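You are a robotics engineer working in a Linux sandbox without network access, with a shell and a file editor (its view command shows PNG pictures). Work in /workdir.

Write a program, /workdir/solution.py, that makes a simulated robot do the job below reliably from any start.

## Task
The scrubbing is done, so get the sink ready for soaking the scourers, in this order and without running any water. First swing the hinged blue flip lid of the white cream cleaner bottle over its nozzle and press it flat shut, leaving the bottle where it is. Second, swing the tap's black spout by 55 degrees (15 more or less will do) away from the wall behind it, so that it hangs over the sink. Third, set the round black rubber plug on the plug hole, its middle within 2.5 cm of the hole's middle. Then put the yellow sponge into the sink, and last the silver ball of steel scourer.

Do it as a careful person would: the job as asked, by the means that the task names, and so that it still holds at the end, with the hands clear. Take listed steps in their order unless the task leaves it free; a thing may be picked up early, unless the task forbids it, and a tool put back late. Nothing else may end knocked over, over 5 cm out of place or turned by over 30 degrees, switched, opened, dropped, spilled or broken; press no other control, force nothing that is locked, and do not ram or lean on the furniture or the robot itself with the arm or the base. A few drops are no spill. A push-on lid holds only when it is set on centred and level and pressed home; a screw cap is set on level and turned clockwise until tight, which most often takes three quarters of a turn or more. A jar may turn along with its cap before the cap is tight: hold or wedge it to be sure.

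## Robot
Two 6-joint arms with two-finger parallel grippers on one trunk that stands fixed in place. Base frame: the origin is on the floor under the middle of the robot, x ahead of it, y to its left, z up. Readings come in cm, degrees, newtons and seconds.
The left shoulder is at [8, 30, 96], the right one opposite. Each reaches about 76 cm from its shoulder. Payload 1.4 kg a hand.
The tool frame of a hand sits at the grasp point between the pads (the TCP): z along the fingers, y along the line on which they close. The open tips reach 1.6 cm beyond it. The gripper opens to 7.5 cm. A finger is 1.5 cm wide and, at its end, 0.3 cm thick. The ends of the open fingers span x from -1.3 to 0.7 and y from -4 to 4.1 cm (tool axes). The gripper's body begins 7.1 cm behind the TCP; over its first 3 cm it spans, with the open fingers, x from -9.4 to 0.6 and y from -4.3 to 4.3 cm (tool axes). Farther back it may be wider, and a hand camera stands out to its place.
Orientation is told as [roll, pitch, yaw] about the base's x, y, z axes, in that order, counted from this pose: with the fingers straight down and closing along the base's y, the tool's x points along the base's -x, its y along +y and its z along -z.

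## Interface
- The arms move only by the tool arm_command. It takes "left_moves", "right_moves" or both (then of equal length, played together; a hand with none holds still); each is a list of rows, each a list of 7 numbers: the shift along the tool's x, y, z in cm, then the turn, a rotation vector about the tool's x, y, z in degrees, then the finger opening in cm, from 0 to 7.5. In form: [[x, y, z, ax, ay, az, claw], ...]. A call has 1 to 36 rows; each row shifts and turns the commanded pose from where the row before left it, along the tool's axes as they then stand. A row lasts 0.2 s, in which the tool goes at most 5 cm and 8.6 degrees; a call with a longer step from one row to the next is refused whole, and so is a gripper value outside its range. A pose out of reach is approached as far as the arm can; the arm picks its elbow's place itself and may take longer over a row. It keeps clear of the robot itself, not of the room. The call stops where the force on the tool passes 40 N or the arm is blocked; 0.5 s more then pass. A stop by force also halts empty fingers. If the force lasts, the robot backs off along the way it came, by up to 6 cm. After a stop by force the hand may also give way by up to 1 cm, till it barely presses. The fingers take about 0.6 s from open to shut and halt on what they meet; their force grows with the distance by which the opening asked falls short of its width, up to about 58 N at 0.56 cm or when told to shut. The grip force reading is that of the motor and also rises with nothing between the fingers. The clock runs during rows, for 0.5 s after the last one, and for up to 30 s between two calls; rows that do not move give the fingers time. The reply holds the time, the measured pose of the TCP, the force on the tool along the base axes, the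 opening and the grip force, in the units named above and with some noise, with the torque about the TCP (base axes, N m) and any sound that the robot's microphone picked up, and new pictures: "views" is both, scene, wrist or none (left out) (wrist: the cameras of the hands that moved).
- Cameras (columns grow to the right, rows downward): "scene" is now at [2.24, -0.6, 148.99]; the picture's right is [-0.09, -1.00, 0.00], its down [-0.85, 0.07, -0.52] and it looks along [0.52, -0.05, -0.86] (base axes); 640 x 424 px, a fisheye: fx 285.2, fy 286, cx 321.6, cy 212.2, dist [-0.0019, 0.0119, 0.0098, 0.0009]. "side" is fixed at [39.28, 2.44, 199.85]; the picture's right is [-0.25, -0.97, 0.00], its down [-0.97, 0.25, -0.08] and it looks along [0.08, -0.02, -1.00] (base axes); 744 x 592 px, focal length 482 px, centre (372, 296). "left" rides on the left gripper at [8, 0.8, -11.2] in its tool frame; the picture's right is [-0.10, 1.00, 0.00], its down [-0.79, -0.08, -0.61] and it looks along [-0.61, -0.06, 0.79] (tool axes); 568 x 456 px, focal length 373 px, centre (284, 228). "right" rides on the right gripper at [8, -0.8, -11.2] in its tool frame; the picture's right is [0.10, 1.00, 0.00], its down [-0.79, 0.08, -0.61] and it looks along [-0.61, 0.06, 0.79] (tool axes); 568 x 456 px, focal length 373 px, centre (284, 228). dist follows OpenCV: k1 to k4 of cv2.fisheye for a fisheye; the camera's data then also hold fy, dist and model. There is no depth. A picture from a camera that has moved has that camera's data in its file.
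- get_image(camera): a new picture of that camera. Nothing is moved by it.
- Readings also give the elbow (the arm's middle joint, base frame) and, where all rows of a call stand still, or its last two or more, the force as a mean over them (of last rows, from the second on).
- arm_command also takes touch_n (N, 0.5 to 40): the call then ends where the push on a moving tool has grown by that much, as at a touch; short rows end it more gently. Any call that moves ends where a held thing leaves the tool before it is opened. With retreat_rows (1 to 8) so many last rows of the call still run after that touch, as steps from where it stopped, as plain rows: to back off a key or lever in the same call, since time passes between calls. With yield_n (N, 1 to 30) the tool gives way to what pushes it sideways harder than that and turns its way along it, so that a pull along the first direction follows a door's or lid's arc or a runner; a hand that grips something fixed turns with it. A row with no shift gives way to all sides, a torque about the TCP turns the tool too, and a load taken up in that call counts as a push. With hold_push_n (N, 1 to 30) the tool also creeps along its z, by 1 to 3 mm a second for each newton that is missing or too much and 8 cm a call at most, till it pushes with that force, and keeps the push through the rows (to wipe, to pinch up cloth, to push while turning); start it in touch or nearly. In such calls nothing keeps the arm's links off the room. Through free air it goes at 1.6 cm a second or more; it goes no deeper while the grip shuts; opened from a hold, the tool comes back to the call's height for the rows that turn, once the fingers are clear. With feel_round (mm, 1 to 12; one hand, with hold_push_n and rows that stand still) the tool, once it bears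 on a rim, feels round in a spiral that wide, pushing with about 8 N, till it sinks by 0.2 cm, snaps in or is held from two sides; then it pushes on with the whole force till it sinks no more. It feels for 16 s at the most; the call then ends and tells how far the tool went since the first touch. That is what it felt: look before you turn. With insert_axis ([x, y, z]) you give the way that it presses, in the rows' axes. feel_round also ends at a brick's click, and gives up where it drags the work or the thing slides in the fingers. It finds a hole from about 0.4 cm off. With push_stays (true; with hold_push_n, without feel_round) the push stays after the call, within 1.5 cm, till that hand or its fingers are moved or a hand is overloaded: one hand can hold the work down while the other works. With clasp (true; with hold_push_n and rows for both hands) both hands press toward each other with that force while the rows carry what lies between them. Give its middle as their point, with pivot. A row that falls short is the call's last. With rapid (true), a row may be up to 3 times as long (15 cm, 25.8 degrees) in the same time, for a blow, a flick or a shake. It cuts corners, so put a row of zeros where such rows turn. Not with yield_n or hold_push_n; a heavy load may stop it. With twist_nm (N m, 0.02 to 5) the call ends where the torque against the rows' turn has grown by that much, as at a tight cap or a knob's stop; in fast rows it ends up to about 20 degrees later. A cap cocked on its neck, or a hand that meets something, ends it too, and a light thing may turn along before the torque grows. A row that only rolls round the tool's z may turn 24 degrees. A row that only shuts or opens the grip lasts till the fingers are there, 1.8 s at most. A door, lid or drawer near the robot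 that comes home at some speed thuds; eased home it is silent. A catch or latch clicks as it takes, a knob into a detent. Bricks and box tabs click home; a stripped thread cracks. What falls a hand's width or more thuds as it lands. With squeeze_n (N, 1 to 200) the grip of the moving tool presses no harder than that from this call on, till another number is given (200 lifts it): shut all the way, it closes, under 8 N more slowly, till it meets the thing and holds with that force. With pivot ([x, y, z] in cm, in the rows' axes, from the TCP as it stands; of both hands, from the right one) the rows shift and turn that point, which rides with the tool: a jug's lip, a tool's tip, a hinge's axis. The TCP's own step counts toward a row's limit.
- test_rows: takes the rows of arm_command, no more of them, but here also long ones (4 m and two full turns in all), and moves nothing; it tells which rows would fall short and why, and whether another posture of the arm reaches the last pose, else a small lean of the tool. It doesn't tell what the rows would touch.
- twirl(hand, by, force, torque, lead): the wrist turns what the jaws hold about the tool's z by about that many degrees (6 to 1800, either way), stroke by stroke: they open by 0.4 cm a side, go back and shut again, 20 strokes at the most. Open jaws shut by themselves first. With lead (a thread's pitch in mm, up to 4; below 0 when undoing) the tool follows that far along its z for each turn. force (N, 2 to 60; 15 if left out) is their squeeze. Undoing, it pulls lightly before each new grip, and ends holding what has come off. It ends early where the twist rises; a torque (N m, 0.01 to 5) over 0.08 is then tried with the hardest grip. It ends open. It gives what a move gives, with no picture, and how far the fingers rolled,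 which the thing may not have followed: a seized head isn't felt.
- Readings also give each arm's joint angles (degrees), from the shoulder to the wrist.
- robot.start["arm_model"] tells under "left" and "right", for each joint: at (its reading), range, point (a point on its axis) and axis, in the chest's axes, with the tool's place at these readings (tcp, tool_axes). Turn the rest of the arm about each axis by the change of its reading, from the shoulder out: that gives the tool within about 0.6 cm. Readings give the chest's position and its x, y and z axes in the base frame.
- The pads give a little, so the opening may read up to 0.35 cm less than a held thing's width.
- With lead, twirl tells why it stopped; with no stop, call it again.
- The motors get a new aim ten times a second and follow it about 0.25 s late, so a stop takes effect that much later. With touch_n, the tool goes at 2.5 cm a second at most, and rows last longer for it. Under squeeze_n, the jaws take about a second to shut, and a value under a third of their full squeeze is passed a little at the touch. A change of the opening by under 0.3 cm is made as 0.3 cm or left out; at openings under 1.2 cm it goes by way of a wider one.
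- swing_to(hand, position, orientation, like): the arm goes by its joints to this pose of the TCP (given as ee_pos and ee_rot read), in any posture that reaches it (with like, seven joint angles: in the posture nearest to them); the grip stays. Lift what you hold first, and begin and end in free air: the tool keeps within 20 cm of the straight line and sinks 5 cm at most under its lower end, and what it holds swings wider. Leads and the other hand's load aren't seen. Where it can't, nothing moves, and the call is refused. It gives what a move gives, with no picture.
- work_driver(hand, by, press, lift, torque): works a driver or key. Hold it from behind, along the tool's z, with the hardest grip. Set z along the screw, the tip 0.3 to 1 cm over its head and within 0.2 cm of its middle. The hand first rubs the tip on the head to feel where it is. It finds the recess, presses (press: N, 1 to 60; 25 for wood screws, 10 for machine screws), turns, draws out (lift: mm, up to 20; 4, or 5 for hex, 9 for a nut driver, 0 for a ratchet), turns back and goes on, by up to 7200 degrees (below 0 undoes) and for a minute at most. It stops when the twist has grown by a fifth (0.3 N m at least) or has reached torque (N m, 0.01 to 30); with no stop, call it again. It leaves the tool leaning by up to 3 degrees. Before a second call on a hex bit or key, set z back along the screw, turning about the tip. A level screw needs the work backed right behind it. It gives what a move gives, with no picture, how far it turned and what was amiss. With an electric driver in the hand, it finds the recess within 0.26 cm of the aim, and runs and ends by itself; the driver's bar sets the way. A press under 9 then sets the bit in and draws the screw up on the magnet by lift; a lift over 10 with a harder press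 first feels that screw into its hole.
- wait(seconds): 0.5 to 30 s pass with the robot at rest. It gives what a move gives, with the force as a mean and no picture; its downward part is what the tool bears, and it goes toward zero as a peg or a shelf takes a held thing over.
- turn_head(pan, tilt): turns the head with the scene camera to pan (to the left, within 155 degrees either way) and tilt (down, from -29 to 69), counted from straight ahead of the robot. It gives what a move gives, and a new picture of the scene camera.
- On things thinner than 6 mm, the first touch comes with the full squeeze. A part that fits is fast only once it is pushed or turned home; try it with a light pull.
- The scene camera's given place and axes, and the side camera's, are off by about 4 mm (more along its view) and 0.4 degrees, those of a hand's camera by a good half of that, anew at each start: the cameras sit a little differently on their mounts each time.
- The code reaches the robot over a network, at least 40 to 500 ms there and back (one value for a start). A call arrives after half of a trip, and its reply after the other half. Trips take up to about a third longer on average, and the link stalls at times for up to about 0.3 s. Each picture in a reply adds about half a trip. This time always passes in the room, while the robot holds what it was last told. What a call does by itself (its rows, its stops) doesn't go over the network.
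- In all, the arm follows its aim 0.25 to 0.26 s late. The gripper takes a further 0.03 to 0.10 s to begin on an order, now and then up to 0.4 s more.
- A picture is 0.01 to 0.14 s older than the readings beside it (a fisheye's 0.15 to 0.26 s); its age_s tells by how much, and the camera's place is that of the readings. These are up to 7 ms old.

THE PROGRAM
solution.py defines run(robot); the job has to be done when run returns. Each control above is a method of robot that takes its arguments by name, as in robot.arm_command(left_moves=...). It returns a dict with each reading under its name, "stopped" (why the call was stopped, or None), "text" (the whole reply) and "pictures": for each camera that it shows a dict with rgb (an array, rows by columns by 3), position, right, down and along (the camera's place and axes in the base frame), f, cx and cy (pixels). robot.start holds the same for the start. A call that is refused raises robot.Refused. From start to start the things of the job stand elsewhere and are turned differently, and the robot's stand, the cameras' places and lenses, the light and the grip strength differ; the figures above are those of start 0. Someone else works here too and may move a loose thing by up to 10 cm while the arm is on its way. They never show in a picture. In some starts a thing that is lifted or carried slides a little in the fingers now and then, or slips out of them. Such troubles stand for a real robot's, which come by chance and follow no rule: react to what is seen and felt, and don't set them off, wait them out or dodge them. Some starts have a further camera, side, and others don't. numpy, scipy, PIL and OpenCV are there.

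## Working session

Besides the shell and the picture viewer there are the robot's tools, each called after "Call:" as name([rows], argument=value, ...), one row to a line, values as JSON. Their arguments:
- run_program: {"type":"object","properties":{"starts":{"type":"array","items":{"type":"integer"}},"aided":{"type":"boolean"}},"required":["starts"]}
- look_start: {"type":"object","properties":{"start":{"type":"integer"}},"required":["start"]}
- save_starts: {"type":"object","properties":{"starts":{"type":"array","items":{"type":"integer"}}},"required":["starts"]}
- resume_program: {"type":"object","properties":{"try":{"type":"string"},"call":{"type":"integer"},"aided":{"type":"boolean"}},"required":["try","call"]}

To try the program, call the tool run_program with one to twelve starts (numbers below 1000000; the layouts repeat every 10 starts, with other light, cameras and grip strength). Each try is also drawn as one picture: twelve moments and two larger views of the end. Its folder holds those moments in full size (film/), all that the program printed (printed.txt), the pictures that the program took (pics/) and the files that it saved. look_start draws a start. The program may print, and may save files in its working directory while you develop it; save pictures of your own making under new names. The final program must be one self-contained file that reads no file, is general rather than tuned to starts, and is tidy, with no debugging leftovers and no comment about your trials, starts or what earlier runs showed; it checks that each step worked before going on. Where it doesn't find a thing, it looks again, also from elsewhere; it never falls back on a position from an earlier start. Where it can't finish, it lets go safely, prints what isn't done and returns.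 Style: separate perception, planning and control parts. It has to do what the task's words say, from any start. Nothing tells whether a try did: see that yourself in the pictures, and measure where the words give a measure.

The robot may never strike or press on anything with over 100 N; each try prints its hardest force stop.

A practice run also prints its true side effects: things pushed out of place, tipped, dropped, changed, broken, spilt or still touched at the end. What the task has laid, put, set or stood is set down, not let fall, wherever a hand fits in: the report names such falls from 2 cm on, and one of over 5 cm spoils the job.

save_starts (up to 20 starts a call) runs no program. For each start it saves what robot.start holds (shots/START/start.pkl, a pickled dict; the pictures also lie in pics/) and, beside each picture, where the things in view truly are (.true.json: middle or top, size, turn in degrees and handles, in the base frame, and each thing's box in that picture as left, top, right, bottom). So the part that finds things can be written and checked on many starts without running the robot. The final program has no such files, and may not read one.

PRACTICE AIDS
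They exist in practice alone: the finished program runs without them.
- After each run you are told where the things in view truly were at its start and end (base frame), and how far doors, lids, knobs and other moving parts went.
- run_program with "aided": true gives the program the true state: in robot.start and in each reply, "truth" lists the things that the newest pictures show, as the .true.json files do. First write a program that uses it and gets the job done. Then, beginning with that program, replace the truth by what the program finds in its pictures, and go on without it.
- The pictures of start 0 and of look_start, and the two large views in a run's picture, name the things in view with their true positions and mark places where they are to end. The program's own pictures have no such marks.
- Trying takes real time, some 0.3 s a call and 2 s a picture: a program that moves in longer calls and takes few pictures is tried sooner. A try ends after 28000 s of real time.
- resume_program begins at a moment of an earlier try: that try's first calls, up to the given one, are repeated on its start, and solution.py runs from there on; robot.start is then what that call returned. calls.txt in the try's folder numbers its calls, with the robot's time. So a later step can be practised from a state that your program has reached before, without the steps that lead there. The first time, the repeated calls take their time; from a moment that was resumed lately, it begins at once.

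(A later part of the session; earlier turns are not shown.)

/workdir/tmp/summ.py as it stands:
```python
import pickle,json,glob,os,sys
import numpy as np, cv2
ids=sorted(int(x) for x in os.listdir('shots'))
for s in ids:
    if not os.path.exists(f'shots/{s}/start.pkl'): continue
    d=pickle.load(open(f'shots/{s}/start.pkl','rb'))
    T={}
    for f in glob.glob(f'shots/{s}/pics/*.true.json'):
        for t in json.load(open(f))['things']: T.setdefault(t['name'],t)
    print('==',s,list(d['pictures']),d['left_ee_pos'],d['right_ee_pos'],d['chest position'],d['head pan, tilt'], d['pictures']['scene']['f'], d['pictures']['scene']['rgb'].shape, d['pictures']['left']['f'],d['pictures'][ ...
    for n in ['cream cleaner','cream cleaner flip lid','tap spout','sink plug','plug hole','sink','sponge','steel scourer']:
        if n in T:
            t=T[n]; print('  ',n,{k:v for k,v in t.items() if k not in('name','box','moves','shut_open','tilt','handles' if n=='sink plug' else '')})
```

View /workdir/tmp/m.png

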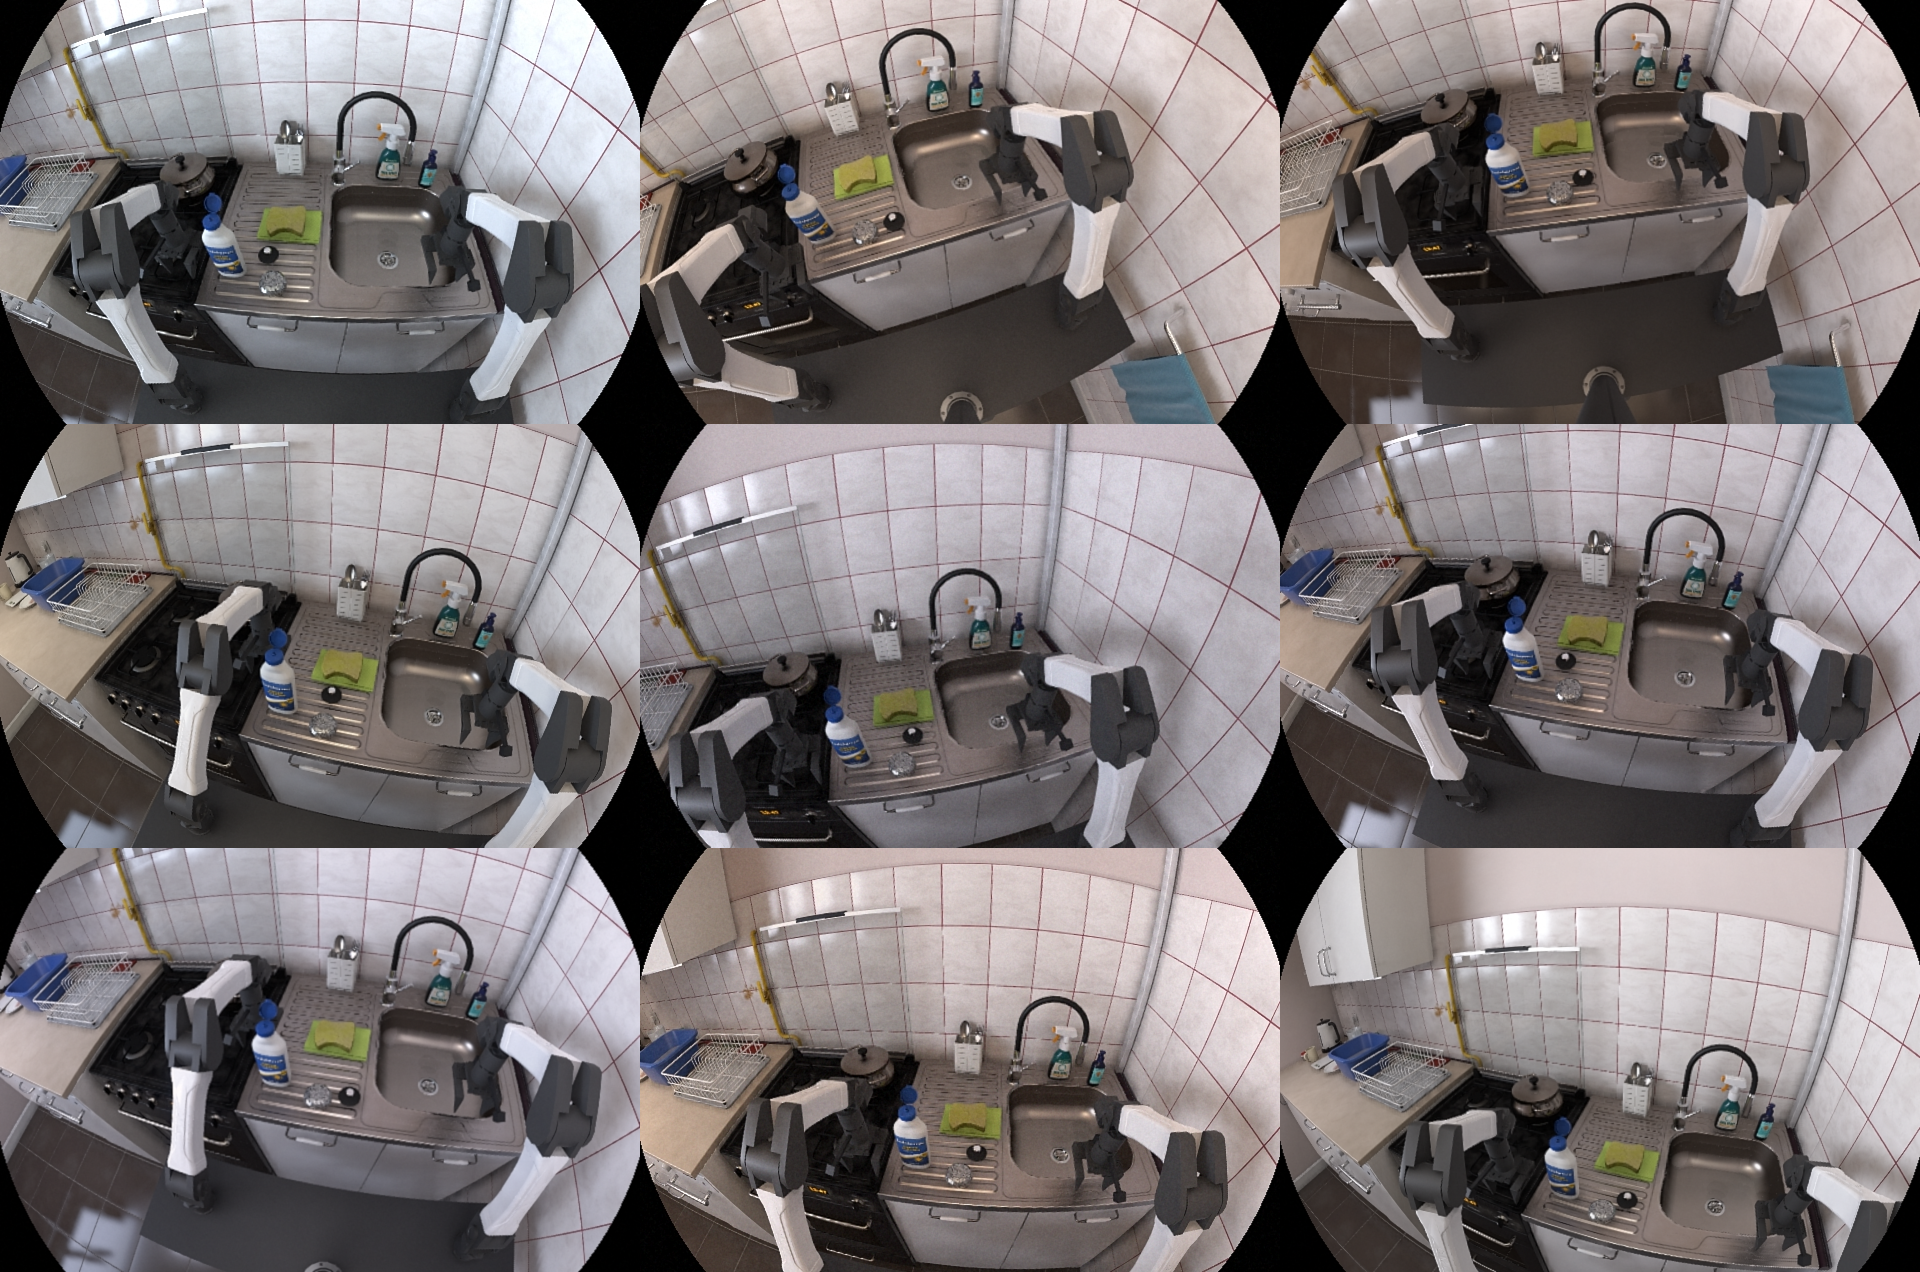

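```bash
cd /workdir; python tmp/summ.py | tail -75 | grep -v -E "lid|sponge|scourer|sink \{" ; python -c "
import cv2,numpy as np
a=cv2.imread('shots/1/pics/000_scene.png')[80:330,150:480]
b=cv2.imread('shots/0/pics/000_side.png')[70:400,230:560]
cv2.imwrite('tmp/a.png',cv2.resize(a,None,fx=4,fy=4,interpolation=cv2.INTER_CUBIC))
cv2.imwrite('tmp/b.png',cv2.resize(b,None,fx=4,fy=4,interpolation=cv2.INTER_CUBIC))
"
```

```text
== 12 ['scene', 'right', 'left', 'side'] [30.6, 30.15, 88.61] [39.72, -30.08, 88.56] [0.02, -0.01, 96.0] [-1.7, 57.9] 285.2 (424, 640, 3) 373.1 (456, 568, 3)
   cream cleaner {'centre': [46.5, 21.5, 96.3], 'size': [8.0, 4.6, 20.5], 'yaw': -90.0, 'foot_top_z': [86.0, 106.5]}
   tap spout {'centre': [82.8, -17.4, 110.6], 'handles': [[81.3, -27.7, 102.0]], 'axis': [0.0, 0.0, 1.0], 'pivot': [84.3, -6.2, 97.0], 'now': 55.0}
   sink plug {'centre': [44.0, 1.4, 87.5], 'size': [5.8, 5.8, 3.1], 'yaw': -80.0, 'foot_top_z': [86.0, 89.1]}
   plug hole {'top': [61.5, -23.7, 71.8], 'size': [2.4, 2.4], 'yaw': -90.0}
== 13 ['scene', 'right', 'left', 'side'] [39.7, 30.32, 88.7] [39.89, -29.98, 88.58] [-0.0, 0.0, 95.99] [14.4, 64.9] 285.2 (424, 640, 3) 373.1 (456, 568, 3)
   cream cleaner {'centre': [46.5, 16.5, 96.3], 'size': [8.0, 4.6, 20.5], 'yaw': -90.0, 'foot_top_z': [86.0, 106.5]}
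   tap spout {'centre': [82.8, -22.4, 110.6], 'handles': [[81.3, -32.7, 102.0]], 'axis': [0.0, 0.0, 1.0], 'pivot': [84.3, -11.2, 97.0], 'now': 55.0}
   sink plug {'centre': [47.3, -2.0, 87.5], 'size': [5.8, 5.8, 3.1], 'yaw': 106.0, 'foot_top_z': [86.0, 89.1]}
   plug hole {'top': [61.5, -28.8, 71.8], 'size': [2.4, 2.4], 'yaw': -90.0}
== 14 ['scene', 'right', 'left', 'side'] [49.8, 30.31, 88.55] [39.75, -30.22, 88.43] [-0.01, 0.02, 95.99] [-0.8, 48.2] 285.2 (424, 640, 3) 373.1 (456, 568, 3)
   cream cleaner {'centre': [41.5, 21.5, 96.3], 'size': [8.0, 4.6, 20.5], 'yaw': -90.0, 'foot_top_z': [86.0, 106.5]}
   tap spout {'centre': [77.8, -17.4, 110.6], 'handles': [[76.3, -27.7, 102.0]], 'axis': [0.0, 0.0, 1.0], 'pivot': [79.3, -6.2, 97.0], 'now': 55.0}
   sink plug {'centre': [48.1, 9.7, 87.5], 'size': [5.8, 5.8, 3.1], 'yaw': 92.0, 'foot_top_z': [86.0, 89.1]}
   plug hole {'top': [56.5, -23.7, 71.8], 'size': [2.4, 2.4], 'yaw': -90.0}
== 15 ['scene', 'right', 'left', 'side'] [30.66, 29.9, 88.5] [39.7, -30.25, 88.44] [-0.0, 0.0, 96.02] [13.5, 67.1] 285.2 (424, 640, 3) 373.1 (456, 568, 3)
   cream cleaner {'centre': [46.5, 16.5, 96.3], 'size': [8.0, 4.6, 20.5], 'yaw': -90.0, 'foot_top_z': [86.0, 106.5]}
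   tap spout {'centre': [82.8, -22.4, 110.6], 'handles': [[81.3, -32.7, 102.0]], 'axis': [0.0, 0.0, 1.0], 'pivot': [84.3, -11.2, 97.0], 'now': 55.0}
   sink plug {'centre': [52.0, 0.7, 87.5], 'size': [5.8, 5.8, 3.1], 'yaw': -143.0, 'foot_top_z': [86.0, 89.1]}
   plug hole {'top': [61.5, -28.8, 71.8], 'size': [2.4, 2.4], 'yaw': -90.0}
== 16 ['scene', 'right', 'left', 'side'] [37.87, 40.84, 88.64] [39.8, -29.96, 88.52] [-0.01, 0.0, 95.99] [11.7, 37.5] 285.2 (424, 640, 3) 373.1 (456, 568, 3)
   cream cleaner {'centre': [41.5, 26.5, 96.3], 'size': [8.0, 4.6, 20.5], 'yaw': -90.0, 'foot_top_z': [86.0, 106.5]}
   tap spout {'centre': [77.8, -12.4, 110.6], 'handles': [[76.3, -22.7, 102.0]], 'axis': [0.0, 0.0, 1.0], 'pivot': [79.3, -1.2, 97.0], 'now': 55.0}
   sink plug {'centre': [47.2, 17.8, 87.5], 'size': [5.8, 5.8, 3.1], 'yaw': -99.0, 'foot_top_z': [86.0, 89.1]}
   plug hole {'top': [56.5, -18.7, 71.8], 'size': [2.4, 2.4], 'yaw': -90.0}
== 17 ['scene', 'right', 'left', 'side'] [49.81, 29.91, 88.94] [39.8, -30.23, 88.48] [0.0, 0.02, 95.98] [3.8, 48.7] 285.2 (424, 640, 3) 373.1 (456, 568, 3)
   cream cleaner {'centre': [41.5, 21.5, 96.3], 'size': [8.0, 4.6, 20.5], 'yaw': -90.0, 'foot_top_z': [86.0, 106.5]}
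   tap spout {'centre': [77.8, -17.4, 110.6], 'handles': [[76.3, -27.7, 102.0]], 'axis': [0.0, 0.0, 1.0], 'pivot': [79.3, -6.2, 97.0], 'now': 55.0}
   sink plug {'centre': [39.7, 1.8, 87.5], 'size': [5.8, 5.8, 3.1], 'yaw': 8.0, 'foot_top_z': [86.0, 89.1]}
   plug hole {'top': [56.5, -23.7, 71.8], 'size': [2.4, 2.4], 'yaw': -90.0}
== 18 ['scene', 'right', 'left', 'side'] [39.8, 30.1, 88.69] [39.4, -30.02, 88.53] [-0.0, -0.0, 96.0] [-24.6, 54.8] 285.2 (424, 640, 3) 373.1 (456, 568, 3)
   cream cleaner {'centre': [46.5, 16.5, 96.3], 'size': [8.0, 4.6, 20.5], 'yaw': -90.0, 'foot_top_z': [86.0, 106.5]}
   tap spout {'centre': [82.8, -22.4, 110.6], 'handles': [[81.3, -32.7, 102.0]], 'axis': [0.0, 0.0, 1.0], 'pivot': [84.3, -11.2, 97.0], 'now': 55.0}
   sink plug {'centre': [50.9, 0.4, 87.5], 'size': [5.8, 5.8, 3.1], 'yaw': -23.0, 'foot_top_z': [86.0, 89.1]}
   plug hole {'top': [61.5, -28.8, 71.8], 'size': [2.4, 2.4], 'yaw': -90.0}
== 19 ['scene', 'right', 'left', 'side'] [37.51, 40.77, 88.87] [39.62, -29.89, 88.49] [-0.0, -0.0, 95.99] [-6.2, 43.4] 285.2 (424, 640, 3) 373.1 (456, 568, 3)
   cream cleaner {'centre': [46.5, 26.5, 96.3], 'size': [8.0, 4.6, 20.5], 'yaw': -90.0, 'foot_top_z': [86.0, 106.5]}
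   tap spout {'centre': [82.8, -12.4, 110.6], 'handles': [[81.3, -22.7, 102.0]], 'axis': [0.0, 0.0, 1.0], 'pivot': [84.3, -1.2, 97.0], 'now': 55.0}
   sink plug {'centre': [48.6, 9.3, 87.5], 'size': [5.8, 5.8, 3.1], 'yaw': -105.0, 'foot_top_z': [86.0, 89.1]}
   plug hole {'top': [61.5, -18.7, 71.8], 'size': [2.4, 2.4], 'yaw': -90.0}
```

View /workdir/tmp/a.png

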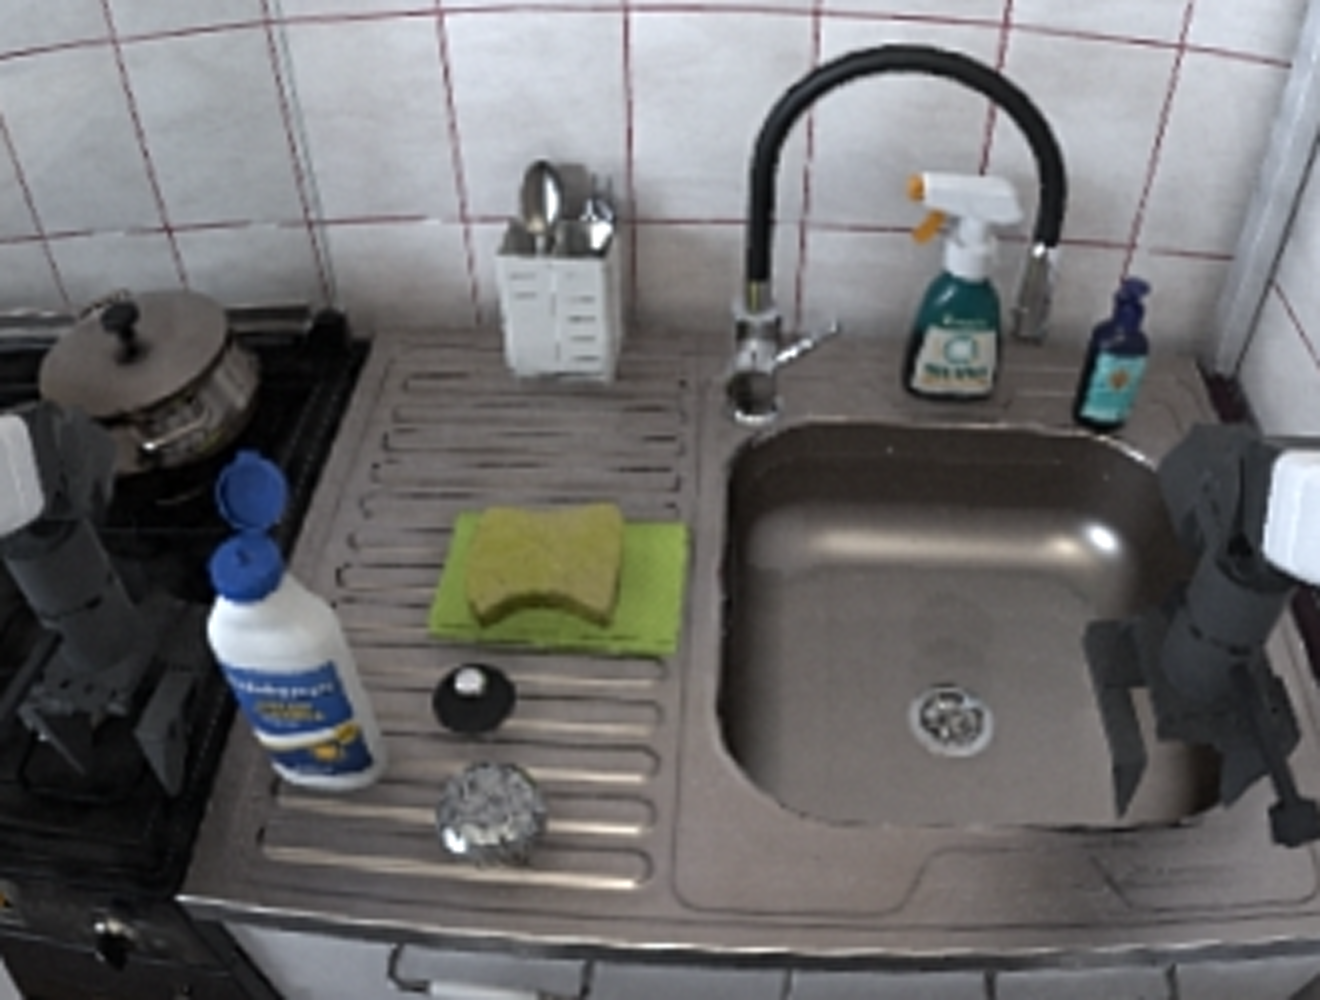

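View /workdir/tmp/b.png

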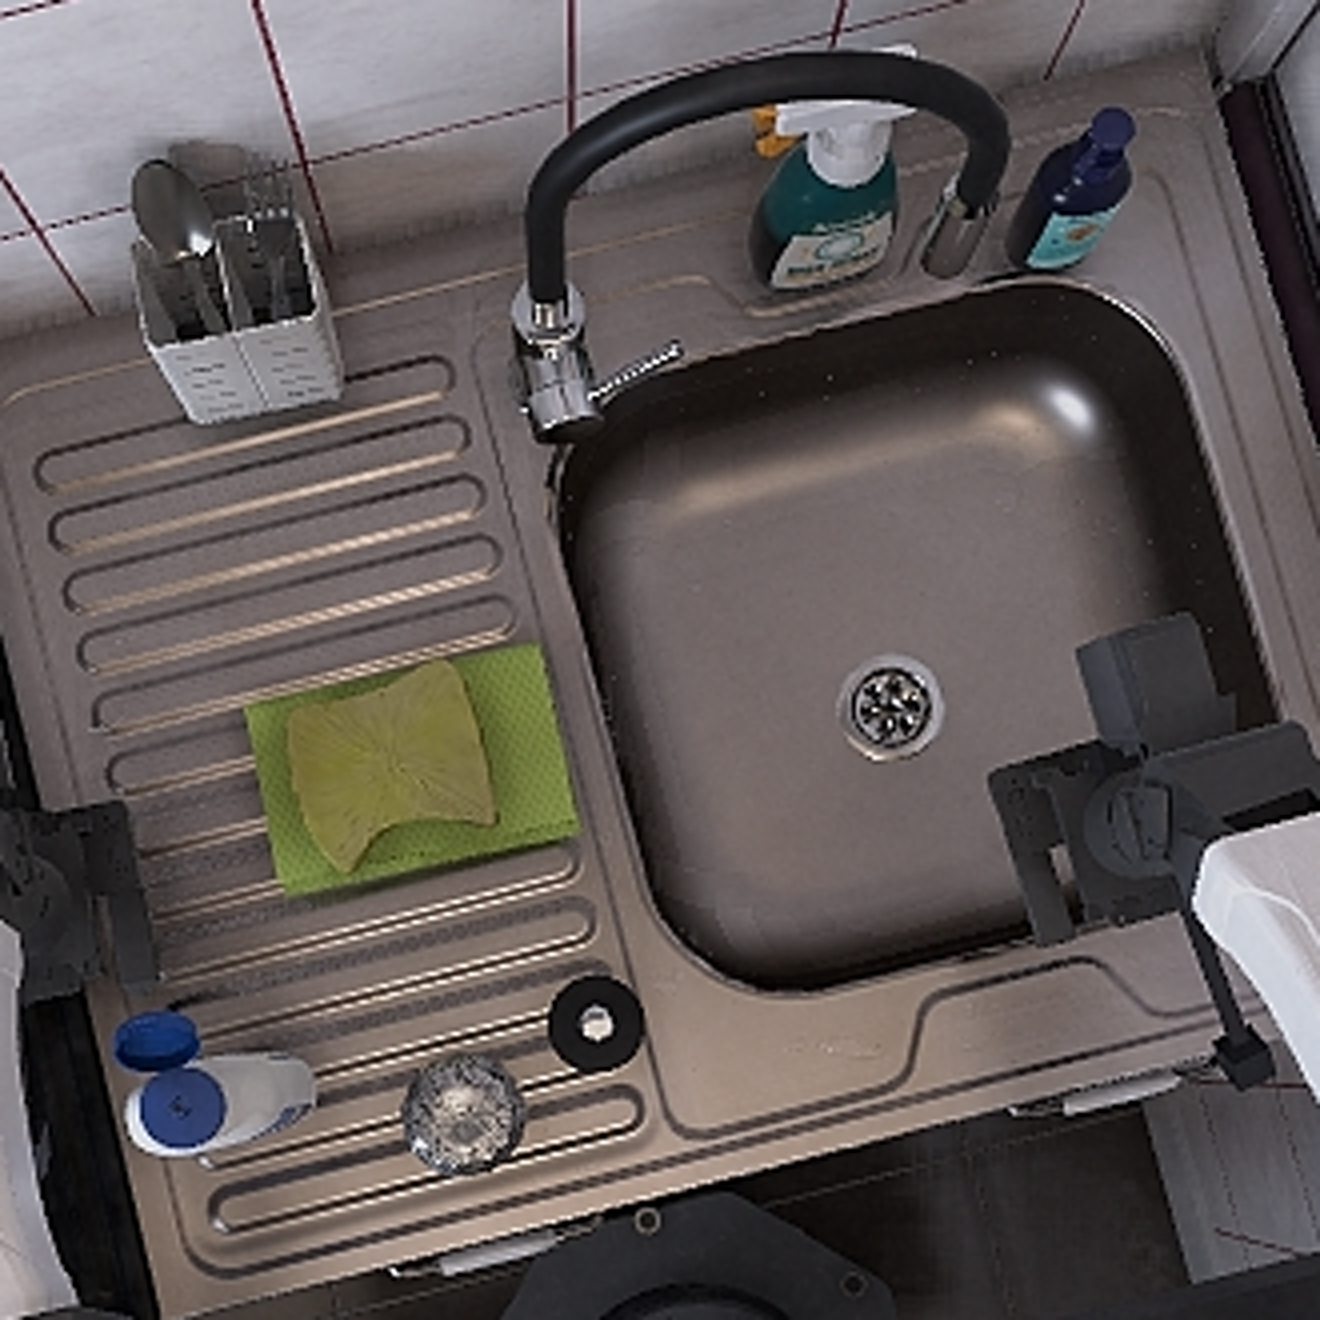

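```bash
cd /workdir; mkdir -p dev; cat > dev/kin.py <<'E'
import numpy as np, pickle, json, glob
from scipy.spatial.transform import Rotation as Rot
R0=np.diag([-1.,1,-1])
def rpy2R(r): return Rot.from_euler('xyz',r,degrees=True).as_matrix()@R0
def R2rpy(R): return Rot.from_matrix(R@R0.T).as_euler('xyz',degrees=True)
def rot(ax,deg):
    ax=np.asarray(ax,float); return Rot.from_rotvec(ax/np.linalg.norm(ax)*np.radians(deg)).as_matrix()
J=[0,1,3,4,5,6]
class Model:
    def __init__(s,m,chest=(0,0,96)):
        s.at=np.array(m['at'])[J]; s.rng=np.array(m['range'])[J]
        s.pt=np.array(m['point'])[J]+chest; s.ax=np.array(m['axis'])[J]
        s.tcp=np.array(m['tcp'])+chest; s.R=np.array(m['tool_axes']).T
    def fk(s,q,full=False):
        R=np.eye(3); t=np.zeros(3); P=[];A=[]
        for i in range(6):
            P.append(R@s.pt[i]+t); A.append(R@s.ax[i])
            Ri=rot(s.ax[i],q[i]-s.at[i]); t=t+R@(s.pt[i]-Ri@s.pt[i]); R=R@Ri
        if full: return R@s.tcp+t,R@s.R,np.array(P),np.array(A)
        return R@s.tcp+t,R@s.R
    def ik(s,p,Rt,q0=None):
        q=np.array(s.at if q0 is None else q0,float)
        for it in range(100):
            x,R,P,A=s.fk(q,True)
            e=np.r_[p-x,20*Rot.from_matrix(Rt@R.T).as_rotvec()]
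            if np.linalg.norm(e)<0.01: break
            Jm=np.vstack([np.cross(A,x-P).T,20*A.T])
            dq=np.degrees(Jm.T@np.linalg.solve(Jm@Jm.T+0.5*np.eye(6),e))
            dq*=min(1,15/np.abs(dq).max())
            q=np.clip(q+dq,s.rng[:,0],s.rng[:,1])
        return q,np.linalg.norm(e)
def load(s): return pickle.load(open(f'/workdir/shots/{s}/start.pkl','rb'))
def truth(s):
    T={}
    for f in sorted(glob.glob(f'/workdir/shots/{s}/pics/*.true.json')):
        for t in json.load(open(f))['things']: T.setdefault(t['name'],t)
    return T
def ray(c,uv):
    uv=np.atleast_2d(np.array(uv,float))
    x=(uv[:,0]-c['cx'])/c['f']; y=(uv[:,1]-c['cy'])/c.get('fy',c['f'])
    if c.get('model')=='fisheye':
        td=np.hypot(x,y); th=td.copy(); k=c['dist']
        for _ in range(10): th=td/(1+k[0]*th**2+k[1]*th**4+k[2]*th**6+k[3]*th**8)
        sc=np.sin(th)/np.maximum(td,1e-9); d=np.c_[x*sc,y*sc,np.cos(th)]
    else: d=np.c_[x,y,np.ones_like(x)]
    d=d@np.array([c['right'],c['down'],c['along']])
    return d/np.linalg.norm(d,axis=1)[:,None]
def proj(c,P):
    d=(np.atleast_2d(P)-c['position'])@np.array([c['right'],c['down'],c['along']]).T
    if c.get('model')=='fisheye':
        r=np.hypot(d[:,0],d[:,1]); th=np.arctan2(r,d[:,2]); k=c['dist']
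        sc=th*(1+k[0]*th**2+k[1]*th**4+k[2]*th**6+k[3]*th**8)/np.maximum(r,1e-9)
    else: sc=1/d[:,2]
    return np.c_[c['cx']+c['f']*d[:,0]*sc,c['cy']+c.get('fy',c['f'])*d[:,1]*sc]
def onz(c,uv,z):
    d=ray(c,uv); p=np.array(c['position']); return p+d*((z-p[2])/d[:,2])[:,None]
def tri(obs):
    A=np.zeros((3,3)); b=np.zeros(3)
    for p,d in obs:
        M=np.eye(3)-np.outer(d,d); A+=M; b+=M@p
    return np.linalg.solve(A,b)
E
cat > tmp/t1.py <<'E'
import sys; sys.path.insert(0,'dev')
from kin import *
np.set_printoptions(precision=1,suppress=True,linewidth=150)
d=load(0); M={h:Model(d['arm_model'][h]) for h in('left','right')}
d1=load(1); print(M['left'].fk(np.array(d1['left_joint angles'])[J]), d1['left_ee_pos'],d1['left_ee_rot'],rpy2R(d1['left_ee_rot']),d1['left_joint angles'])
# geometry
s1=load(1)['pictures']['scene']; s0=load(0)['pictures']['side']
def both(a,b):
    ua=np.array(a)/4+[150,80]-.375; ub=np.array(b)/4+[230,70]-.375
    return tri([(s1['position']-[0,5,0],ray(s1,ua)[0]),(s0['position'],ray(s0,ub)[0])])
for n,a,b in [('lever tip',(836,327),(680,350)),('black start',(760,283),(548,300)),('black end',(1048,243),(978,200)),('nozzle end',(1031,335),(945,265)),('arc top',(910,58),(815,80)),('spray nozzle',(915,187),(765,115)),('pump top',(1132,287),(1114,126)),('hole',(951,720),(891,708)),('knob',(470,678),(0,0)),('cap',(245,555),(182,1108)),('lid',(252,490),(156,1040)),('tapbase front',(752,395),(565,420))]:
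    print(n,both(a,b))
rim=[(560,480),(600,420),(760,345),(1040,282),(1140,320),(1190,390),(1280,720),(1030,945),(800,992),(700,965),(650,900),(600,690)]
print(onz(s0,np.array(rim)/4+[230,70],86))
print(onz(s0,np.array([(1215,60),(160,1318),(1320,1035),(0,400),(780,290),(885,265),(1040,268),(190,422),(342,400)])/4+[230,70],86))
for h,pts in [('right',[(56.5,-23.7,74.5),(61.5,-18.7,74.5),(61.5,-28.8,74.5),(47,18,88.5),(40,1,88.5),(52,0.7,88.5),(63.3,13.6,88),(58.3,8.6,88),(42.5,14.5,87.5)]),('left',[(47,18,88.5),(40,1,88.5),(52,0.7,88.5),(63.3,3.6,88),(58.3,8.6,88),(42.5,4.5,87.5),(58,-18,75),(63,-23,75),(55,-14,75),(61.5,-28.8,74.5)])]:
  for p in pts:
    p=np.array(p); yaw=np.degrees(np.arctan2(p[1]-M[h].pt[0][1],p[0]-6))
    for tilt in range(0,91,2):
        R=rpy2R([0,-tilt,yaw]); q,e=M[h].ik(p,R)
        if e<0.05: break
    print(h,p,'yaw %.0f'%yaw,'tilt',tilt,q,e)
E
python tmp/t1.py
```

```text
(array([37.9, 40.7, 88.6]), array([[-1.,  0.,  0.],
       [ 0.,  1., -0.],
       [-0., -0., -1.]])) [37.91, 40.74, 88.53] [-0.2, -0.1, -0.5] [[-1.  0.  0.]
 [ 0.  1. -0.]
 [-0. -0. -1.]] [-16.5, 26.1, 0.0, 94.0, 59.8, 89.8, -17.0]
lever tip [ 75.1 -12.4  97.7]
black start [79.1 -6.2 98.7]
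black end [ 75.9 -27.8 106.1]
nozzle end [ 76.4 -28.1  97.1]
arc top [ 77.4 -16.8 119.8]
spray nozzle [ 82.8 -18.3 106.3]
pump top [ 80.6 -37.7  99.8]
hole [ 56.8 -24.   71.5]
knob [ 214.1   61.3 -115.4]
cap [ 41.5  21.4 106.5]
lid [ 44.8  21.6 108.1]
tapbase front [75.3 -6.1 90.2]
[[ 73.1  -5.6  86. ]
 [ 76.1  -8.9  86. ]
 [ 78.2 -19.4  86. ]
 [ 77.8 -36.9  86. ]
 [ 74.  -42.2  86. ]
 [ 69.1 -43.9  86. ]
 [ 48.3 -43.7  86. ]
 [ 39.  -25.7  86. ]
 [ 39.7 -11.8  86. ]
 [ 42.7  -6.5  86. ]
 [ 47.1  -4.6  86. ]
 [ 60.1  -4.8  86. ]]
[[ 88.7 -51.1  86. ]
 [ 30.5  29.2  86. ]
 [ 29.7 -40.8  86. ]
 [ 86.2  26.   86. ]
 [ 81.2 -21.5  86. ]
 [ 81.1 -28.1  86. ]
 [ 78.6 -37.2  86. ]
 [ 82.   15.1  86. ]
 [ 81.1   5.9  86. ]]
right [ 56.5 -23.7  74.5] yaw 7 tilt 4 [ 7.1 86.9 13.8 75.3 90.   0. ] 0.03044754800512027
right [ 61.5 -18.7  74.5] yaw 12 tilt 18 [11.5 82.5 23.  56.5 90.   0. ] 0.0034977050124395297
right [ 61.5 -28.8  74.5] yaw 1 tilt 16 [ 1.2 79.5 28.7 55.7 90.   0. ] 0.00197777518828481
right [47.  18.  88.5] yaw 49 tilt 40 [49.5 65.1 32.7 42.2 90.   0. ] 0.0038350705568408177
right [40.   1.  88.5] yaw 42 tilt 0 [42.4 63.5 29.4 87.1 90.   0. ] 0.0015653639095414
right [52.   0.7 88.5] yaw 34 tilt 22 [33.7 63.1 30.4 64.5 90.   0. ] 0.003240120955050865
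right [63.3 13.6 88. ] yaw 37 tilt 62 [37.3 76.1 25.8 16.1 90.   0. ] 0.00183654517224416
right [58.3  8.6 88. ] yaw 36 tilt 44 [36.4 67.1 31.9 36.9 90.   0. ] 0.0045167434378794846
right [42.5 14.5 87.5] yaw 51 tilt 26 [50.6 65.9 28.1 59.9 90.   0. ] 0.0015991011276614306
left [47.  18.  88.5] yaw -16 tilt 0 [16.3 49.  56.7 74.4 90.  -0. ] 0.0037163518028761897
left [40.   1.  88.5] yaw -40 tilt 0 [40.5 56.2 43.4 80.4 90.  -0. ] 0.0007175551350001497
left [52.   0.7 88.5] yaw -32 tilt 20 [32.5 64.  28.2 67.7 90.  -0. ] 0.0034442002389189447
left [63.3  3.6 88. ] yaw -25 tilt 38 [24.7 72.6 17.9 51.4 90.  -0. ] 0.00811778555623837
left [58.3  8.6 88. ] yaw -22 tilt 24 [22.3 65.2 27.9 62.9 90.  -0. ] 0.003255372722291482
left [42.5  4.5 87.5] yaw -35 tilt 0 [34.9 55.3 47.3 77.4 90.  -0. ] 0.0023235479727376188
left [ 58 -18  75] yaw -43 tilt 56 [42.7 89.8 23.2 11.  90.  -0. ] 0.006919055764701716
left [ 63 -23  75] yaw -43 tilt 90 [ 42.9 109.4  10.3 -29.3  90.   -0. ] 3.019722265437147
left [ 55 -14  75] yaw -42 tilt 42 [41.9 81.8 30.9 25.2 90.  -0. ] 0.0040512012082035
left [ 61.5 -28.8  74.5] yaw -47 tilt 90 [ 46.7 111.2   5.5 -26.2  90.   -0. ] 5.8787706841674385
```

```bash
cd /workdir; cat > dev/base.py <<'E'
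import numpy as np, pickle, cv2
from scipy.spatial.transform import Rotation as Rot, Slerp
np.set_printoptions(precision=2,suppress=True,linewidth=170)
R0=np.diag([-1.,1,-1])
def rpy2R(r): return Rot.from_euler('xyz',r,degrees=True).as_matrix()@R0
def R2rpy(R): return Rot.from_matrix(R@R0.T).as_euler('xyz',degrees=True)
def ori(yaw,tilt,roll=0): return rpy2R([0,-tilt,yaw])@Rot.from_euler('z',roll,degrees=True).as_matrix()
LOG=[]
def save(): pickle.dump(LOG,open('log.pkl','wb'))
class A:
    def __init__(s,robot,h):
        s.r=robot; s.h=h; s.take(robot.start); s.p=s.mp.copy(); s.R=s.mR.copy(); s.g=s.last[h+'_finger_gap']
    def take(s,rep):
        s.last=rep; s.mp=np.array(rep[s.h+'_ee_pos']); s.mR=rpy2R(rep[s.h+'_ee_rot'])
    def rows(s,p,R,g,step=3.,ang=7.):
        p=np.array(p,float); rv=Rot.from_matrix(s.R.T@R).as_rotvec(degrees=True)
        n=int(max(1,np.ceil(np.linalg.norm(p-s.p)/step),np.ceil(np.linalg.norm(rv)/ang)))
        d=(p-s.p)/n; out=[]
        for i in range(n):
            out.append([*map(float,s.R.T@d),*map(float,rv/n),float(g)]); s.R=s.R@Rot.from_rotvec(rv/n,degrees=True).as_matrix(); s.p=s.p+d
        return out
    def go(s,ps,R=None,g=None,step=3.,still=0,tag='',**k):
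        if g is not None: s.g=g
        ps=np.atleast_2d(np.array(ps,float)); Rs=R if isinstance(R,list) else [R]*len(ps)
        rows=[]
        for p,R in zip(ps,Rs): rows+=s.rows(p,s.R if R is None else R,s.g,step)
        rows+=[[0,0,0,0,0,0,s.g]]*still
        for i in range(0,len(rows),36):
            kk=dict(k)
            if i+36<len(rows): kk.pop('views',None)
            rep=s.r.arm_command(**{s.h+'_moves':rows[i:i+36]},**kk); s.take(rep)
            if rep['stopped']: break
        h=s.h
        print(tag,h,'t',rep['t'],'cmd',s.p,'err',s.mp-s.p,'rerr',Rot.from_matrix(s.mR@s.R.T).as_rotvec(degrees=True),'F',rep[h+'_wrist_force'],'gap',rep[h+'_finger_gap'],rep[h+'_grasp_force'],'q',rep[h+'_joint angles'],rep['stopped'])
        extra=[l for l in rep['text'].split('\n') if not l.startswith(('t:','left_','right_','chest','head'))]
        if extra: print('    ',extra)
        LOG.append((tag,rep))
        if rep['stopped']: s.p=s.mp.copy(); s.R=s.mR.copy()
        return rep
def pic(robot,c,tag=''):
    rep=robot.get_image(camera=c); LOG.append((tag,rep)); return rep
def tr(rep):
    t=rep['truth']
    if isinstance(t,dict): t=t['things']
    return {x['name']:x for x in t}
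E
cat > dev/e1.py <<'E'
def run(robot):
    print(type(robot.start['truth']), dir(robot))
    L=A(robot,'left'); R=A(robot,'right')
    rep=robot.turn_head(pan=-3,tilt=50); LOG.append(('head',rep)); print(rep['text'])
    for i in range(2): R.go(R.p,tag='zero')
    R.go(R.p+[0,0,15],tag='up')
    for i in range(2): R.go(R.p,tag='zero')
    for i in range(3): R.go(R.p+[0,0,0.3],tag='+.3z')
    for i in range(3): R.go(R.p+[0,0.3,0],tag='+.3y')
    for i in range(3): R.go(R.p+[0.3,0,0],tag='+.3x')
    L.go(L.p+[0,3,16],ori(0,20),tag='up')
    L.go([38,30,116],ori(-15,60),tag='up',views='wrist')
    L.go([42,21.5,114],ori(-13,60),tag='lidview',views='both')
    L.go([38,22,110],ori(-13,90),tag='lidview',views='wrist')
    L.go([38,40,116],ori(0,60),tag='away')
    R.go([40.7,0.8,96],ori(40,25),tag='plugview',views='wrist')
    R.go([40.7,0.8,91.5],ori(40,25),tag='plugview',views='both')
    pic(robot,'side')
    R.go([[40.7,0.8,97],[37.5,9.5,95]],ori(50,25),tag='scview',views='wrist')
    R.go([[45,7,98],[54.5,5.5,94]],ori(30,45),tag='spview',views='both')
    R.go([[48,-5,100],[50,-24,95],[56.5,-23.7,80]],[ori(30,45),ori(7,25),ori(7,25)],tag='holeview',views='both')
    R.go([[52,-24,95],[66,-28,103]],[ori(7,25),ori(2,85)],tag='tapview',views='both')
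    pic(robot,'side')
    save()
E
cat dev/base.py dev/e1.py > solution.py
```

```text
(no output)
```

Call:
run_program(starts=[0], aided=true)

```text
start 0: the program ran to its end; ended at 52 s after 28 calls; force stops 0; side effects: none; picture: runs/002_start0/film.png
truly, at the start (base frame, cm): cream cleaner flip lid middle [44.8, 21.5, 108.2], turned to 120.0 degrees (shut 0.0, open 150.0); tap spout middle [77.8, -17.4, 110.6], turned to 55.0 degrees (shut -100.0, open 60.0); sink plug middle [40.7, 0.8, 87.5], turned -100.0 degrees; plug hole top [56.5, -23.7, 71.8], turned -90.0 degrees; sponge middle [58.3, 8.6, 88.0]; sink top [58.8, -23.8, 72.4], turned -90.0 degrees; steel scourer middle [37.5, 9.5, 87.7]; cream cleaner middle [41.5, 21.5, 96.3], turned -90.0 degrees; small burner cap middle [45.5, 44.9, 86.4], turned -90.0 degrees; pan support middle [45.5, 44.9, 86.2], turned -90.0 degrees; sponge cloth middle [58.1, 7.6, 86.5], its own corners [[52.5, 16.7, 86.2], [51.9, -1.2, 86.2], [52.7, -1.0, 86.6], [53.3, 16.8, 86.6]], 53% lying open; oven knob middle [28.7, 37.5, 79.0], turned to 0.0 degrees (shut 0.0, open 240.0); pan support middle [71.0, 44.9, 86.2], turned -90.0 degrees; belly pot middle [71.0, 44.9, 92.7], turned -138.0 degrees; pot lid middle [71.0, 44.9, 99.5], turned -90.0 degrees; back right ring knob middle [28.7, 61.5, 79.0], turned to 0.0 degrees (shut 0.0, open 160.0)
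truly, at the end (base frame, cm): cream cleaner flip lid middle [44.8, 21.5, 108.2], turned to 120.0 degrees (shut 0.0, open 150.0); tap spout middle [77.8, -17.4, 110.6], turned to 55.0 degrees (shut -100.0, open 60.0); sink plug middle [40.7, 0.8, 87.5], turned -100.0 degrees; plug hole top [56.5, -23.7, 71.8], turned -90.0 degrees; sponge middle [58.3, 8.6, 88.0]; sink top [58.8, -23.8, 72.4], turned -90.0 degrees; steel scourer middle [37.5, 9.5, 87.7]; hand soap pump middle [79.8, -37.3, 99.9], slid to -0.0 (shut 0.0, open 1.1); dish spray trigger middle [82.9, -20.0, 102.7], turned to -0.0 degrees (shut 0.0, open 20.0); tap lever middle [74.9, -10.3, 96.1], turned to 0.0 degrees (shut 0.0, open 30.0); dish spray bottle middle [82.9, -23.1, 96.4], turned -90.0 degrees; hand soap bottle middle [79.9, -37.6, 92.1], turned -90.0 degrees; tap heat knob middle [74.7, -6.0, 92.6], turned to -0.0 degrees (shut 0.0, open 95.0); cream cleaner middle [41.5, 21.5, 96.3], turned -90.0 degrees; small burner cap middle [45.5, 44.9, 86.4], turned -90.0 degrees; pan support middle [45.5, 44.9, 86.2], turned -90.0 degrees
truly, parts that move: cream cleaner flip lid turns from 0 (shut) to 150 (open) degrees: 120 at the start, 120 to 120 on the way, 120 at the end; tap spout turns from -100 (shut) to 60 (open) degrees: 55 at the start, 55 to 55 on the way, 55 at the end; oven knob turns from 0 (shut) to 240 (open) degrees: 0 at the start, 0 to 0 on the way, 0 at the end; back right ring knob turns from 0 (shut) to 160 (open) degrees: 0 at the start, 0 to 0 on the way, 0 at the end; tap lever turns from 0 (shut) to 30 (open) degrees: 0 at the start, 0 to 0 on the way, 0 at the end; hand soap pump slides from 0 (shut) to 11 (open) mm: -0 at the start, -0 to -0 on the way, -0 at the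 end; tap heat knob turns from 0 (shut) to 95 (open) degrees: -0 at the start, -0 to -0 on the way, -0 at the end; dish spray trigger turns from 0 (shut) to 20 (open) degrees: -0 at the start, -0 to -0 on the way, -0 at the end
nts allow a turn about the tool's z of: [110.0, -120.0]"]
up left t 23.4 cmd [ 38.  30. 116.] err [ 0.15  0.03 -0.02] rerr [-0.14  0.45  0.37] F [1.2, -1.0, 4.0] gap 7.5 0.1 q [-8.7, -22.1, 0.0, 98.2, 46.4, 69.9, -12.1] None
     ["left joints allow a turn about the tool's z of: [110.0, -130.0]"]
lidview left t 25.4 cmd [ 42.   21.5 114. ] err [-0.31  0.14 -0.15] rerr [-0.03  0.52 -0.36] F [-0.8, 1.3, -0.4] gap 7.5 0.1 q [13.0, -16.6, 0.0, 100.5, 36.6, 89.6, 0.0] None
     ["left joints allow a turn about the tool's z of: [120.0, -120.0]"]
lidview left t 27.8 cmd [ 38.  22. 110.] err [0.02 0.17 0.07] rerr [0.03 0.5  0.1 ] F [2.4, -1.6, 4.7] gap 7.5 0.1 q [14.5, -43.8, 0.0, 148.4, -14.2, 91.6, 0.1] None
     ["left joints allow a turn about the tool's z of: [110.0, -110.0]"]
away left t 30.4 cmd [ 38.  40. 116.] err [-0.1   0.22 -0.2 ] rerr [ 0.  -0.3  0.2] F [-0.7, -2.3, -3.9] gap 7.5 0.1 q [-27.4, -19.6, 0.0, 97.5, 44.7, 66.5, -14.3] None
     ["left joints allow a turn about the tool's z of: [100.0, -140.0]"]
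plugview right t 33.4 cmd [40.7  0.8 96. ] err [-0.7  -0.16 -3.01] rerr [ 0.19 -0.36 -0.24] F [0.7, -1.2, 0.1] gap 7.5 0.0 q [42.2, 28.0, 0.0, 82.0, 44.7, 91.1, 2.1] None
     ["right joints allow a turn about the tool's z of: [120.0, -120.0]"]
plugview right t 35.0 cmd [40.7  0.8 91.5] err [-0.27  0.16 -2.64] rerr [ 0.77 -1.05 -0.14] F [0.7, -0.4, 1.9] gap 7.5 0.1 q [42.2, 30.1, 0.0, 88.5, 35.2, 91.1, 2.0] None
     ["right joints allow a turn about the tool's z of: [120.0, -120.0]"]
scview right t 38.2 cmd [37.5  9.5 95. ] err [-0.35 -0.14 -2.88] rerr [ 0.67 -0.91  0.37] F [-4.6, -6.0, -1.2] gap 7.5 0.1 q [51.8, 38.4, 0.0, 67.8, 47.7, 90.9, 1.2] None
     ["right joints allow a turn about the tool's z of: [120.0, -120.0]"]
spview right t 41.1 cmd [54.5  5.5 94. ] err [-0.49  0.19 -2.41] rerr [ 0.4  -1.39 -0.16] F [-8.8, -7.0, -1.2] gap 7.5 0.1 q [37.9, 44.7, 0.0, 66.8, 22.4, 96.1, 5.4] None
     ["right joints allow a turn about the tool's z of: [110.0, -120.0]"]
holeview right t 46.0 cmd [ 56.5 -23.7  80. ] err [-0.6  -0.02 -2.79] rerr [-0.11 -0.62 -0.09] F [-8.2, -0.5, 1.3] gap 7.5 0.1 q [7.3, 49.2, 0.0, 84.3, 21.0, 90.3, 0.2] None
     ["right joints allow a turn about the tool's z of: [120.0, -120.0]"]
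tapview right t 50.4 cmd [ 66. -28. 103.] err [-0.49  0.24 -2.13] rerr [-0.27 -1.22  0.01] F [0.5, 0.8, 4.2] gap 7.5 0.0 q [2.2, 27.1, 0.0, 106.8, -40.1, 90.2, -0.3] None
     ["right joints allow a turn about the tool's z of: [110.0, -110.0]"]
```

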